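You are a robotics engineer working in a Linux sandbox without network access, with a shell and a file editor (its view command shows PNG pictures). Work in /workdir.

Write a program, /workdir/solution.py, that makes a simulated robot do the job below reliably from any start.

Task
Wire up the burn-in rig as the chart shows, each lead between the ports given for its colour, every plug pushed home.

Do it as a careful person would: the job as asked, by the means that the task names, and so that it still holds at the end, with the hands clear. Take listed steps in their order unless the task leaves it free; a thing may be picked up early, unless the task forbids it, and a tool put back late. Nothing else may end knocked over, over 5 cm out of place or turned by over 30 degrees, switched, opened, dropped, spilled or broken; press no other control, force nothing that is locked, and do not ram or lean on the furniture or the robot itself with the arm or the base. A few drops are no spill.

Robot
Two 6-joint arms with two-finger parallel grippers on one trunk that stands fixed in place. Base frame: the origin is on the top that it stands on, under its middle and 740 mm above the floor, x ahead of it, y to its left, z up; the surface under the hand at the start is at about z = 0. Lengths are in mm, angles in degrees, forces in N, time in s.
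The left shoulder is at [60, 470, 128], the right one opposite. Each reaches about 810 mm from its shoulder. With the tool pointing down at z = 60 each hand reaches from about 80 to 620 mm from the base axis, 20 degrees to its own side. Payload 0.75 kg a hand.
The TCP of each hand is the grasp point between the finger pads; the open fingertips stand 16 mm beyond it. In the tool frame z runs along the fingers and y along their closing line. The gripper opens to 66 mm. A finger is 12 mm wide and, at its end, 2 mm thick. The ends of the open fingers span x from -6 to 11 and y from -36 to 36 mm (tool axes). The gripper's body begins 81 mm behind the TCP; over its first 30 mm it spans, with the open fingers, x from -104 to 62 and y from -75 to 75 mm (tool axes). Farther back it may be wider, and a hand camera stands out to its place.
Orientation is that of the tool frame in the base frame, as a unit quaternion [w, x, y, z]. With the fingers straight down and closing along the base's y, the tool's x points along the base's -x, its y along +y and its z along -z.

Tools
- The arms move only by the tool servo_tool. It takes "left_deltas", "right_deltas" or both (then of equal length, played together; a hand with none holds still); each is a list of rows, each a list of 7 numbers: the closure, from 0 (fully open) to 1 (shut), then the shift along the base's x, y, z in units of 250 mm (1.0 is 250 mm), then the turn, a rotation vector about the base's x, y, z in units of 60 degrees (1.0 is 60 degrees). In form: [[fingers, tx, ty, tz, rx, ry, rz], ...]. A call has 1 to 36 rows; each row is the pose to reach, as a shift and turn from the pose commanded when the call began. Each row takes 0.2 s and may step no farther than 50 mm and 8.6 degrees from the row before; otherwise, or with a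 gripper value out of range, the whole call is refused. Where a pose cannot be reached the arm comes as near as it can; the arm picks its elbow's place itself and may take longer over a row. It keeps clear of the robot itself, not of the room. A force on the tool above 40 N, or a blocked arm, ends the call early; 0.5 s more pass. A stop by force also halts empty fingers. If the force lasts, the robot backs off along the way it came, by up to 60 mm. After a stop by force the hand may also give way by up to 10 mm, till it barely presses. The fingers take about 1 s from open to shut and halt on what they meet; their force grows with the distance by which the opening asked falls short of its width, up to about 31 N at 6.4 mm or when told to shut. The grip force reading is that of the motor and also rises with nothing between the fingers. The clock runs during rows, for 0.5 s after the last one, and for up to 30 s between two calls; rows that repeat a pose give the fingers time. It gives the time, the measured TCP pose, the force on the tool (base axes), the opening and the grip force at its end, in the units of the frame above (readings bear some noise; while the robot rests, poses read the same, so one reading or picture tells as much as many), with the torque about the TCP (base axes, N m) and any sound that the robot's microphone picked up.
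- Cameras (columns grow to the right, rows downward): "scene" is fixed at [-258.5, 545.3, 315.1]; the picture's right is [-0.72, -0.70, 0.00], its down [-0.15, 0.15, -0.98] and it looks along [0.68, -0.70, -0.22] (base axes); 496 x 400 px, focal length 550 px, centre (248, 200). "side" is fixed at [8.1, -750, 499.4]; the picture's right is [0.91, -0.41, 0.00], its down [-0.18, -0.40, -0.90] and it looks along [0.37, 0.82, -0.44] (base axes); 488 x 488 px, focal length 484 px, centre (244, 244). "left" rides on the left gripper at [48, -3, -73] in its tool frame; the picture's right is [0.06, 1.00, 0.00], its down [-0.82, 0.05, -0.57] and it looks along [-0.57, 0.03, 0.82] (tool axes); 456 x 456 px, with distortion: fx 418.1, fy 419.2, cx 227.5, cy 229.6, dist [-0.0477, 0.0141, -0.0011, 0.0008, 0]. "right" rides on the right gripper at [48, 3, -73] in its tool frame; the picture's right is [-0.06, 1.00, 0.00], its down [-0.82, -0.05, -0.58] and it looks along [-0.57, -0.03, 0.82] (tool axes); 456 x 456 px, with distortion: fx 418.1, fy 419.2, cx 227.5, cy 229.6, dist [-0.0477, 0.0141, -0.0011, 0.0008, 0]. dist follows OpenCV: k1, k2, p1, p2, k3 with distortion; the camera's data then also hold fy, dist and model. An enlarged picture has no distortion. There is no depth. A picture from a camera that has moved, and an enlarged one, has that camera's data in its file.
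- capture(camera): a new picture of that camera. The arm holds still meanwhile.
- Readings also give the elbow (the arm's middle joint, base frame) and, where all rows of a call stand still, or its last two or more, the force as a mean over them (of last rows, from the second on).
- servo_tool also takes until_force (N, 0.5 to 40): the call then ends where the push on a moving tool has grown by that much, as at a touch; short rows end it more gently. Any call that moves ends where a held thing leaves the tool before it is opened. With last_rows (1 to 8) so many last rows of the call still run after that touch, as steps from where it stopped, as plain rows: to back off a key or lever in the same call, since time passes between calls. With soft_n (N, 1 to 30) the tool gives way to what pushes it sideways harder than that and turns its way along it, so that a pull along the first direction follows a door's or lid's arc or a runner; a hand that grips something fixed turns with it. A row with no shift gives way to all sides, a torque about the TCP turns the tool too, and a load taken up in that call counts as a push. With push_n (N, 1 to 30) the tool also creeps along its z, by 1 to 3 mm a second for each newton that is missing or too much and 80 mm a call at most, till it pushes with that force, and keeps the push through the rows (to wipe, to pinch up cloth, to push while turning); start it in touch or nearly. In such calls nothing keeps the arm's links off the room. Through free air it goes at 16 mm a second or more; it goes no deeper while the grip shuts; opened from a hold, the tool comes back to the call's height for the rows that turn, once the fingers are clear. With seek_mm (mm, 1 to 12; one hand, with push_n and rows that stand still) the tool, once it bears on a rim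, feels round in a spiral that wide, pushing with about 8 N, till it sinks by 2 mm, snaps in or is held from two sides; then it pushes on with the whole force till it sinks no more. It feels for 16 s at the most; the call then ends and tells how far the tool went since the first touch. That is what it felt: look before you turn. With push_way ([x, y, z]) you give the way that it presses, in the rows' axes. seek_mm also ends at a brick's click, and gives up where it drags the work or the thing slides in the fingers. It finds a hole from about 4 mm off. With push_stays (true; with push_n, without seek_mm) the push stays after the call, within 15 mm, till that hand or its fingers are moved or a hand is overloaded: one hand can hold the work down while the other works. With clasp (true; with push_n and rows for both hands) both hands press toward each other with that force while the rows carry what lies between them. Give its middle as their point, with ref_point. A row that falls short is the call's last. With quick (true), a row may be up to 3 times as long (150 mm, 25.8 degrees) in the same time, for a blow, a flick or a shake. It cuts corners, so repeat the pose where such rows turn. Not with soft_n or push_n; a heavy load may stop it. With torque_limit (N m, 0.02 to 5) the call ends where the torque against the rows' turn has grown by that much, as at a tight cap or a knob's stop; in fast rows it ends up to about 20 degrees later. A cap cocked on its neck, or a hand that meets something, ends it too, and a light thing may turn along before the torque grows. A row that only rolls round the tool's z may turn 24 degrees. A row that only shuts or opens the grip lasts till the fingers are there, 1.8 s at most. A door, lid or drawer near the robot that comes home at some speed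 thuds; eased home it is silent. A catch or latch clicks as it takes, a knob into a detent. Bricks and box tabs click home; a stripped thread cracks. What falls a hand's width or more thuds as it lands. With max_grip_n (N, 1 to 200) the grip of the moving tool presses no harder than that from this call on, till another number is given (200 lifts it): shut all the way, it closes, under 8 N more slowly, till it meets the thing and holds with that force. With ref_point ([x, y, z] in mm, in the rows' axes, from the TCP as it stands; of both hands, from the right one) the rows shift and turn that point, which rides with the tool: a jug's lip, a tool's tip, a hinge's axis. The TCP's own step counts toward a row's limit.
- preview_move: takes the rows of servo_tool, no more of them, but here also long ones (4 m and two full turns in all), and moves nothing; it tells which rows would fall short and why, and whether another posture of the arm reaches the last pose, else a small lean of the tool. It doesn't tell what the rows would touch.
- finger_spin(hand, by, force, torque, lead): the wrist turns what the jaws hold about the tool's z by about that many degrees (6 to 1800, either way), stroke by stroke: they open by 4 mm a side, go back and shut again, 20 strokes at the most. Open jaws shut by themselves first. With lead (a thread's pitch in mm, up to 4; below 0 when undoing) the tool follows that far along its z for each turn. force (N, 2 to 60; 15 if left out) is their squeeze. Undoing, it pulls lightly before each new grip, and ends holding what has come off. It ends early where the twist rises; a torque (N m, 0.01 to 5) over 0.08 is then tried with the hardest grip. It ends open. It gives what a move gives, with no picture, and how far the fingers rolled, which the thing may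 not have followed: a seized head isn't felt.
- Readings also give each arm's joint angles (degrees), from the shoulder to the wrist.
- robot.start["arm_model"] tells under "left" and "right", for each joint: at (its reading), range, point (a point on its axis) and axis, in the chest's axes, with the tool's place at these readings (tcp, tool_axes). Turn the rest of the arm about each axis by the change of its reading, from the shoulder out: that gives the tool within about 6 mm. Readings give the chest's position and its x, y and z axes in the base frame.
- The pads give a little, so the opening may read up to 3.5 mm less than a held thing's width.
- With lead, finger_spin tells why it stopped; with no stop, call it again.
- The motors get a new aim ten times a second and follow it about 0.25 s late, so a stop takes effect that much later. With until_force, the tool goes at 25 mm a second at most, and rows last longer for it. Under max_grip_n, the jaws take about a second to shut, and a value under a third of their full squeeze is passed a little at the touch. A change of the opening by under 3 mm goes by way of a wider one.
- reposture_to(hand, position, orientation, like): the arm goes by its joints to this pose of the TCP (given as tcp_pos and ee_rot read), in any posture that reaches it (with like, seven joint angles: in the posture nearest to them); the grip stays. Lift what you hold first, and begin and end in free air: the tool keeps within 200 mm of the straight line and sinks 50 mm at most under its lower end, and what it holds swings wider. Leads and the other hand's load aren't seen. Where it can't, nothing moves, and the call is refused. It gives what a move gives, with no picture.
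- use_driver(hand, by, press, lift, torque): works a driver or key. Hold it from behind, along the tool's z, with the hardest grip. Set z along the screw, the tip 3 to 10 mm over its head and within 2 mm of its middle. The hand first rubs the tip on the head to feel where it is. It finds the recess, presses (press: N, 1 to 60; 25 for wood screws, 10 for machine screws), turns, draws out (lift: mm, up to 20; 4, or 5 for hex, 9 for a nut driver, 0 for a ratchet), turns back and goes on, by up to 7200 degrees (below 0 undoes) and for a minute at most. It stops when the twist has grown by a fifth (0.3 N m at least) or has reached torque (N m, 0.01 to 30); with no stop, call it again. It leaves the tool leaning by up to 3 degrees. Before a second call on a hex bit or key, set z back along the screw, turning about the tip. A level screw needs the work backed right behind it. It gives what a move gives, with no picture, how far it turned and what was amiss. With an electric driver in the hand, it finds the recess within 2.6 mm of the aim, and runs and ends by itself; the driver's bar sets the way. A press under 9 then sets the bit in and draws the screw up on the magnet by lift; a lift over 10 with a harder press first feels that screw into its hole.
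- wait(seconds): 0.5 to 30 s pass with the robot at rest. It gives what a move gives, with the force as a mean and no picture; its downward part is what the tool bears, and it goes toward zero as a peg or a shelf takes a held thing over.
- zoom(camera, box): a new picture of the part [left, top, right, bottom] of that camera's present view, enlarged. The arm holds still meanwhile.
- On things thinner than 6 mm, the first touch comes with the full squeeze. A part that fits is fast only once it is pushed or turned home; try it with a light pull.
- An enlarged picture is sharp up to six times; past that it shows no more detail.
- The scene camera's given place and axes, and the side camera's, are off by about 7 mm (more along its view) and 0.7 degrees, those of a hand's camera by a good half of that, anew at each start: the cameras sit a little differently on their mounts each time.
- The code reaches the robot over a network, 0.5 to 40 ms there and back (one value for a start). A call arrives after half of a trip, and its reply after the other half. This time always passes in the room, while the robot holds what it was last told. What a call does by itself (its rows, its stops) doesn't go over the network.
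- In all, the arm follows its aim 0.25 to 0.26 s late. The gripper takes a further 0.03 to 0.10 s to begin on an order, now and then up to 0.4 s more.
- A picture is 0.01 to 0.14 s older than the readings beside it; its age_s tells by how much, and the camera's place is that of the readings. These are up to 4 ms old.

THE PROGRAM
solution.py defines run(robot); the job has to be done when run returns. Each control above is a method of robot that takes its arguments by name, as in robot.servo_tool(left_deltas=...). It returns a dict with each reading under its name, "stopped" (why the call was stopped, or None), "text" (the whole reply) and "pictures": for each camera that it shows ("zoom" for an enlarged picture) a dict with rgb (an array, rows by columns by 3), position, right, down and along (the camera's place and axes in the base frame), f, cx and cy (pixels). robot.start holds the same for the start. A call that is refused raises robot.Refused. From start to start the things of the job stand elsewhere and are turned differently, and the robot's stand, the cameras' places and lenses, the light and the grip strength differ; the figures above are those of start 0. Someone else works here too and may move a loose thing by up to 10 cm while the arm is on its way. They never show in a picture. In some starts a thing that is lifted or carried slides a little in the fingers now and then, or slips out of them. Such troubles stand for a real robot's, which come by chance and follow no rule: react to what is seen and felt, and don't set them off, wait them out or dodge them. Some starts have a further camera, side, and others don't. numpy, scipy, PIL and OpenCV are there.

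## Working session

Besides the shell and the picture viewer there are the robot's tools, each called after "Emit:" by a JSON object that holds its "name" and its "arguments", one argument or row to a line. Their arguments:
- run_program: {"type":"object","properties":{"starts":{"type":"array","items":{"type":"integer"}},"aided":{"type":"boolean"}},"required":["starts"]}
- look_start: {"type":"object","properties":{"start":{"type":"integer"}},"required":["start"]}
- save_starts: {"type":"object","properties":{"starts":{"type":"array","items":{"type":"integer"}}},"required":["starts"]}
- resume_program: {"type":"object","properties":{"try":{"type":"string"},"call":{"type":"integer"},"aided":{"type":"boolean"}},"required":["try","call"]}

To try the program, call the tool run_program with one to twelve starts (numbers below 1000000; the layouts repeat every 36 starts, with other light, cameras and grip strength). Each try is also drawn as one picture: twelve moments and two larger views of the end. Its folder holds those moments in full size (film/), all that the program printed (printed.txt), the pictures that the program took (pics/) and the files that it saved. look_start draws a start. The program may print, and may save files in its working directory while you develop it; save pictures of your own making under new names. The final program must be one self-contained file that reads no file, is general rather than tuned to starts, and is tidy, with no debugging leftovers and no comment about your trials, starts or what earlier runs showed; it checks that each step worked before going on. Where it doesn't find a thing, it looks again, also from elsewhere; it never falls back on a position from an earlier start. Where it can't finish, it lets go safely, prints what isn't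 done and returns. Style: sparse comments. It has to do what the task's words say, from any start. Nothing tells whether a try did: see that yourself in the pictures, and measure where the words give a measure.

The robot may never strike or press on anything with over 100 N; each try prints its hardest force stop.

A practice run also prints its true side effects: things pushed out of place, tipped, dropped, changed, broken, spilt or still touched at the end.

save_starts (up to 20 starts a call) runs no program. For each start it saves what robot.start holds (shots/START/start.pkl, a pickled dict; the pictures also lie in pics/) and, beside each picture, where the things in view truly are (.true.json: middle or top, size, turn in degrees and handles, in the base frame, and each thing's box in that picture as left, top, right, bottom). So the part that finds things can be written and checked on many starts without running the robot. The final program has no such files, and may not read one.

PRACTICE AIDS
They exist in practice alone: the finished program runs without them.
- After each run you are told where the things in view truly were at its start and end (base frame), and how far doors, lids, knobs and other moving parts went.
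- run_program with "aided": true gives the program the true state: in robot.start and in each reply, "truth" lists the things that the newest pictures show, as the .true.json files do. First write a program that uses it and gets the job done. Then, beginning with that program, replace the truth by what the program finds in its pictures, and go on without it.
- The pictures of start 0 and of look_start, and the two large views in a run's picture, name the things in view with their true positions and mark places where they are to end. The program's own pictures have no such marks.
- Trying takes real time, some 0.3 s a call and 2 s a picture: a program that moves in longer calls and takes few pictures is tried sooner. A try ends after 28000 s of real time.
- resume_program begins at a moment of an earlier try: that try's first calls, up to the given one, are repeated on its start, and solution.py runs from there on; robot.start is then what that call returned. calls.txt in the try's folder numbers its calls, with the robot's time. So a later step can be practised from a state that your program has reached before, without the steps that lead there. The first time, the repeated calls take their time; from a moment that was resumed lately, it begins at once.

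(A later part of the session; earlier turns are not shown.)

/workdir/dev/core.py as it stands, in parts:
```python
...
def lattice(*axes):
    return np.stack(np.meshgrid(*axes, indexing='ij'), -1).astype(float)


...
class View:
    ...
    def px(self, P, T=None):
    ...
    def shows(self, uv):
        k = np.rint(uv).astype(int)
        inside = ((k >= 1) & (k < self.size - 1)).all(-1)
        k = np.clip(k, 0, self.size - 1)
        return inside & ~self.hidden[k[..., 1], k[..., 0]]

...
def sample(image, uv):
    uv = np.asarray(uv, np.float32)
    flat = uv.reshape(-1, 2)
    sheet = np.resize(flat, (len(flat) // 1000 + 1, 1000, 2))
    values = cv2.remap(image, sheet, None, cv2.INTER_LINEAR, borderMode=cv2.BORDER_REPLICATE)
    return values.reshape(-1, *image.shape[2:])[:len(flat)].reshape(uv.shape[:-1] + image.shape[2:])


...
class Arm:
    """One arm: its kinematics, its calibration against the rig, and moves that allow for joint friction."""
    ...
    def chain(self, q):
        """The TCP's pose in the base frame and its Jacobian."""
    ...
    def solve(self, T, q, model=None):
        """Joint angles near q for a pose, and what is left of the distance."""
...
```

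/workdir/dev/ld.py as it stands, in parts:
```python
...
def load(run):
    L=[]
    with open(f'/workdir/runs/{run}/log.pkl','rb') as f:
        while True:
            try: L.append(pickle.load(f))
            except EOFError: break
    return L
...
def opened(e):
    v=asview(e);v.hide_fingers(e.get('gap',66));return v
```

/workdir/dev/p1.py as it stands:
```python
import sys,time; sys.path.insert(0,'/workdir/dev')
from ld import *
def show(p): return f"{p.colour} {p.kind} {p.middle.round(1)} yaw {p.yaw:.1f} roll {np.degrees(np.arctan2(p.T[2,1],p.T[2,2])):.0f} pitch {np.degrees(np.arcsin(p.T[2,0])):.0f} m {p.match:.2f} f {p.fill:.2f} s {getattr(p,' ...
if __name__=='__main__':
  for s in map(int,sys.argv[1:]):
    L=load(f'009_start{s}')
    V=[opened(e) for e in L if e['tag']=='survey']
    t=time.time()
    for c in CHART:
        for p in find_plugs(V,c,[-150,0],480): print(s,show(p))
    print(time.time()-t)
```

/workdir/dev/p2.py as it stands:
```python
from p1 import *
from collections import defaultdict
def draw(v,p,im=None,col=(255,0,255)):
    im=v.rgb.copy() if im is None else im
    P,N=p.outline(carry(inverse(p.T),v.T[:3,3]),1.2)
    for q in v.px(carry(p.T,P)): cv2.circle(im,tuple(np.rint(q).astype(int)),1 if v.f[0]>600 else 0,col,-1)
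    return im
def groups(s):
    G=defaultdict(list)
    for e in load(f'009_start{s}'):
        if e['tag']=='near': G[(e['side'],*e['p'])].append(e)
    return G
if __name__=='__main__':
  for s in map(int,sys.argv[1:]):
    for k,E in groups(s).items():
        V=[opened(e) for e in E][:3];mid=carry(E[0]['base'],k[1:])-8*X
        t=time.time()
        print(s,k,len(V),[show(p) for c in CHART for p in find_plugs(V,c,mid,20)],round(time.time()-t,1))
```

View /workdir/v/z1.png

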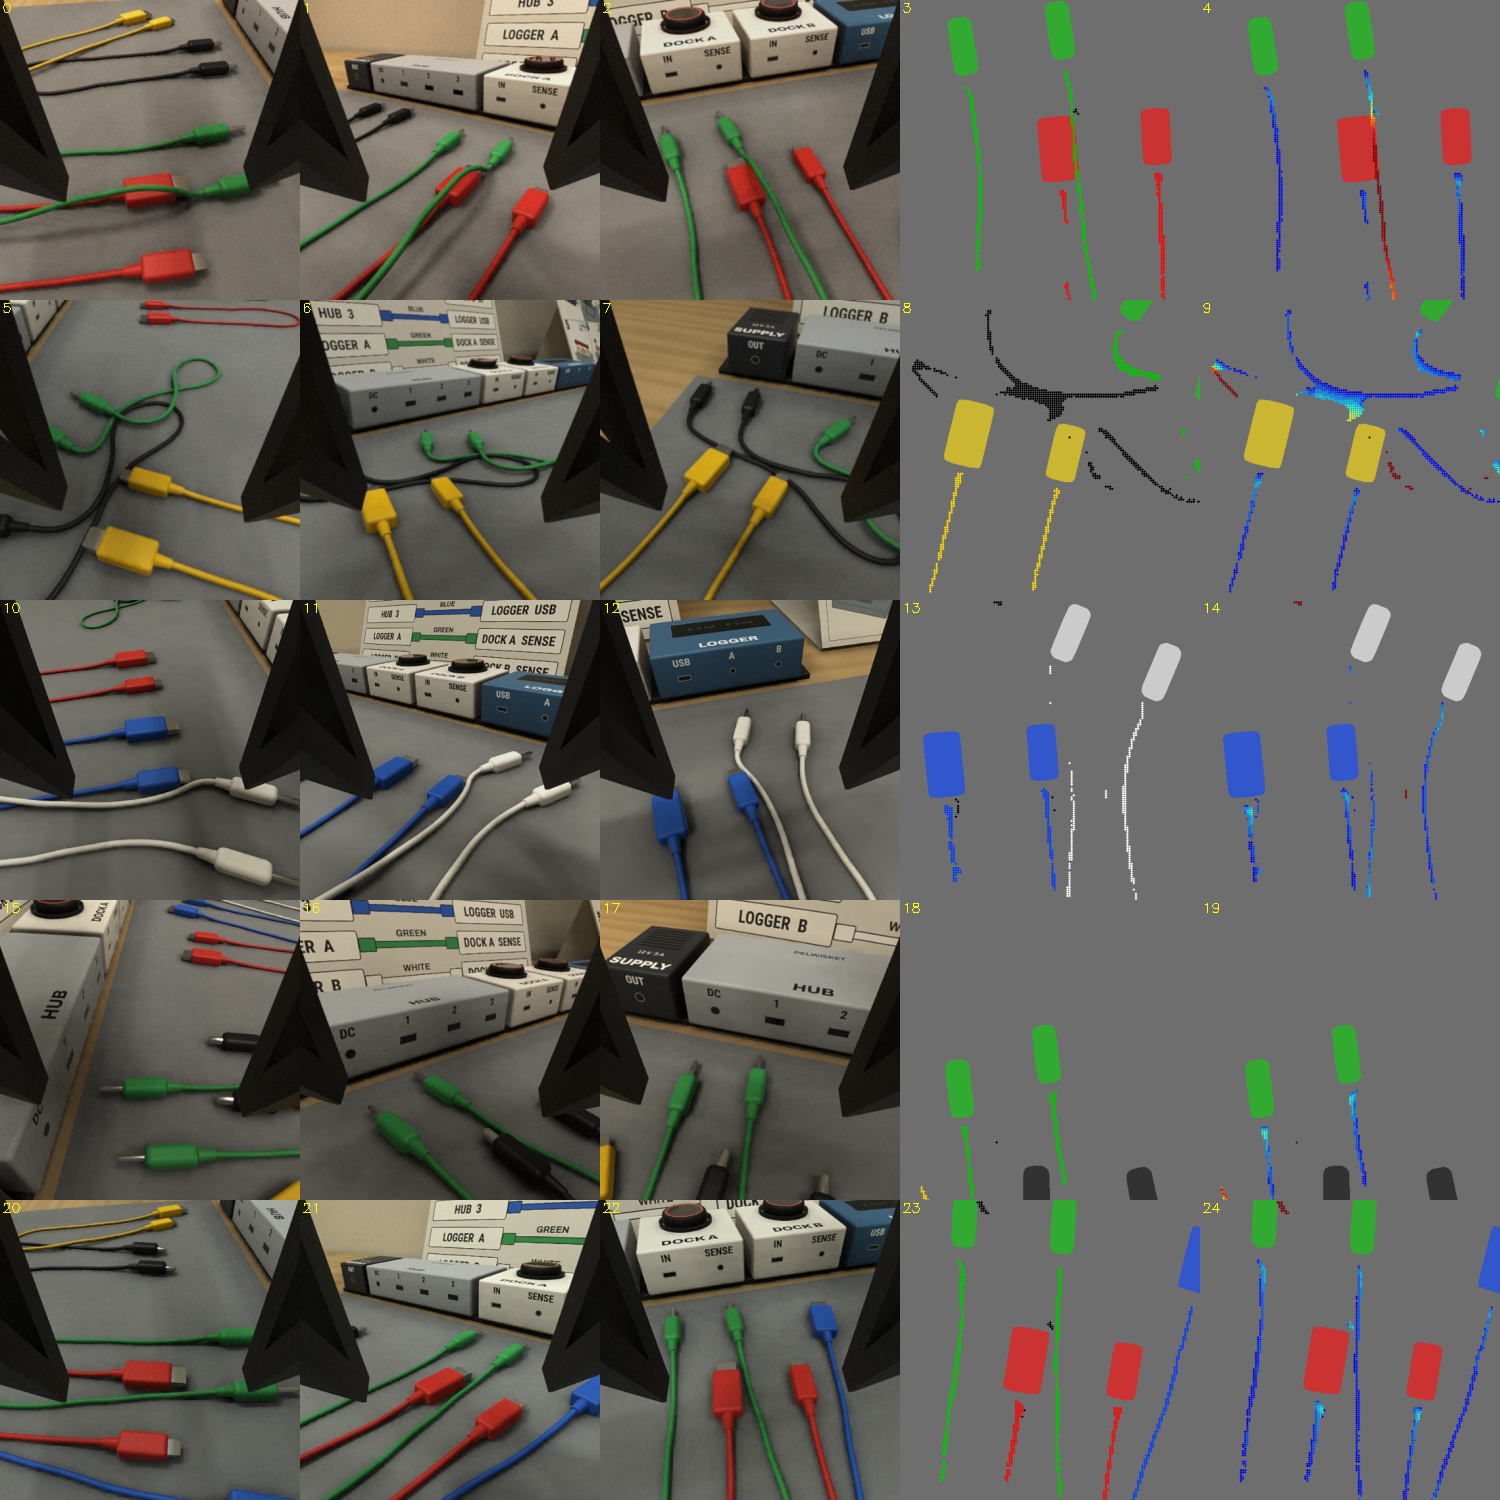

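```bash
cd /workdir && cat > /tmp/a.py <<'E'
import sys; sys.path.insert(0,'/workdir/dev')
from p2 import *
# joint stiffness from the push; chart plane from two views
class Rb: start=pickle.load(open('/workdir/shots/0/start.pkl','rb'))
A=Arm(Rb,'left');L=load('008_start0')
for a,b,d,F in (('in2','in8',6,(-11.9,6.3,4.75)),('in3','in7',4,(-4.76,4.2,3.2))):
    qa,qb=[[e for e in L if e['tag']==t][0]['q'] for t in (a,b)]
    J=A.chain(qb)[1];dq=np.linalg.solve(J,[d,0,0,0,0,0])-(qb-qa);tau=-np.degrees(J[:3]).T@F/1000
    print(dq,tau,tau/dq)
for s in (2,11,19):
    V=[opened(e) for e in load(f'009_start{s}') if e['tag']=='survey']
    best=[]
    for x0 in range(70,160,3):
      for sl in np.arange(0,.6,.05):
        g=lattice([0],np.arange(-120,120,1.),np.arange(40,110,1.))[0];g[...,0]=x0+sl*g[...,2]
        I=[(sample(v.grey,v.px(g)),v.shows(v.px(g))) for v in V];c=[]
        for i in range(len(I)):
            for j in range(i):
                m=I[i][1]&I[j][1]
                if m.sum()>3000: c.append(np.corrcoef(I[i][0][m],I[j][0][m])[0,1])
        best.append((np.mean(c) if c else 0,x0,sl))
    print(s,max(best))
E
python3 /tmp/a.py
```

```text
[-0.6   0.33 -0.59  0.07 -0.46 -0.93] [-1.18  1.18 -2.87 -0.65 -1.91 -0.  ] [ 1.98  3.57  4.89 -9.73  4.12  0.  ]
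[-0.35  0.2  -0.24 -0.08 -0.47 -0.38] [-0.31  1.24 -0.76 -0.15 -1.   -0.  ] [0.87 6.33 3.19 1.81 2.15 0.  ]
2 (np.float64(0.8694019669430922), 121, np.float64(0.35000000000000003))
11 (np.float64(0.9203665319786367), 121, np.float64(0.4))
19 (np.float64(0.7450099468623885), 157, np.float64(0.25))
```

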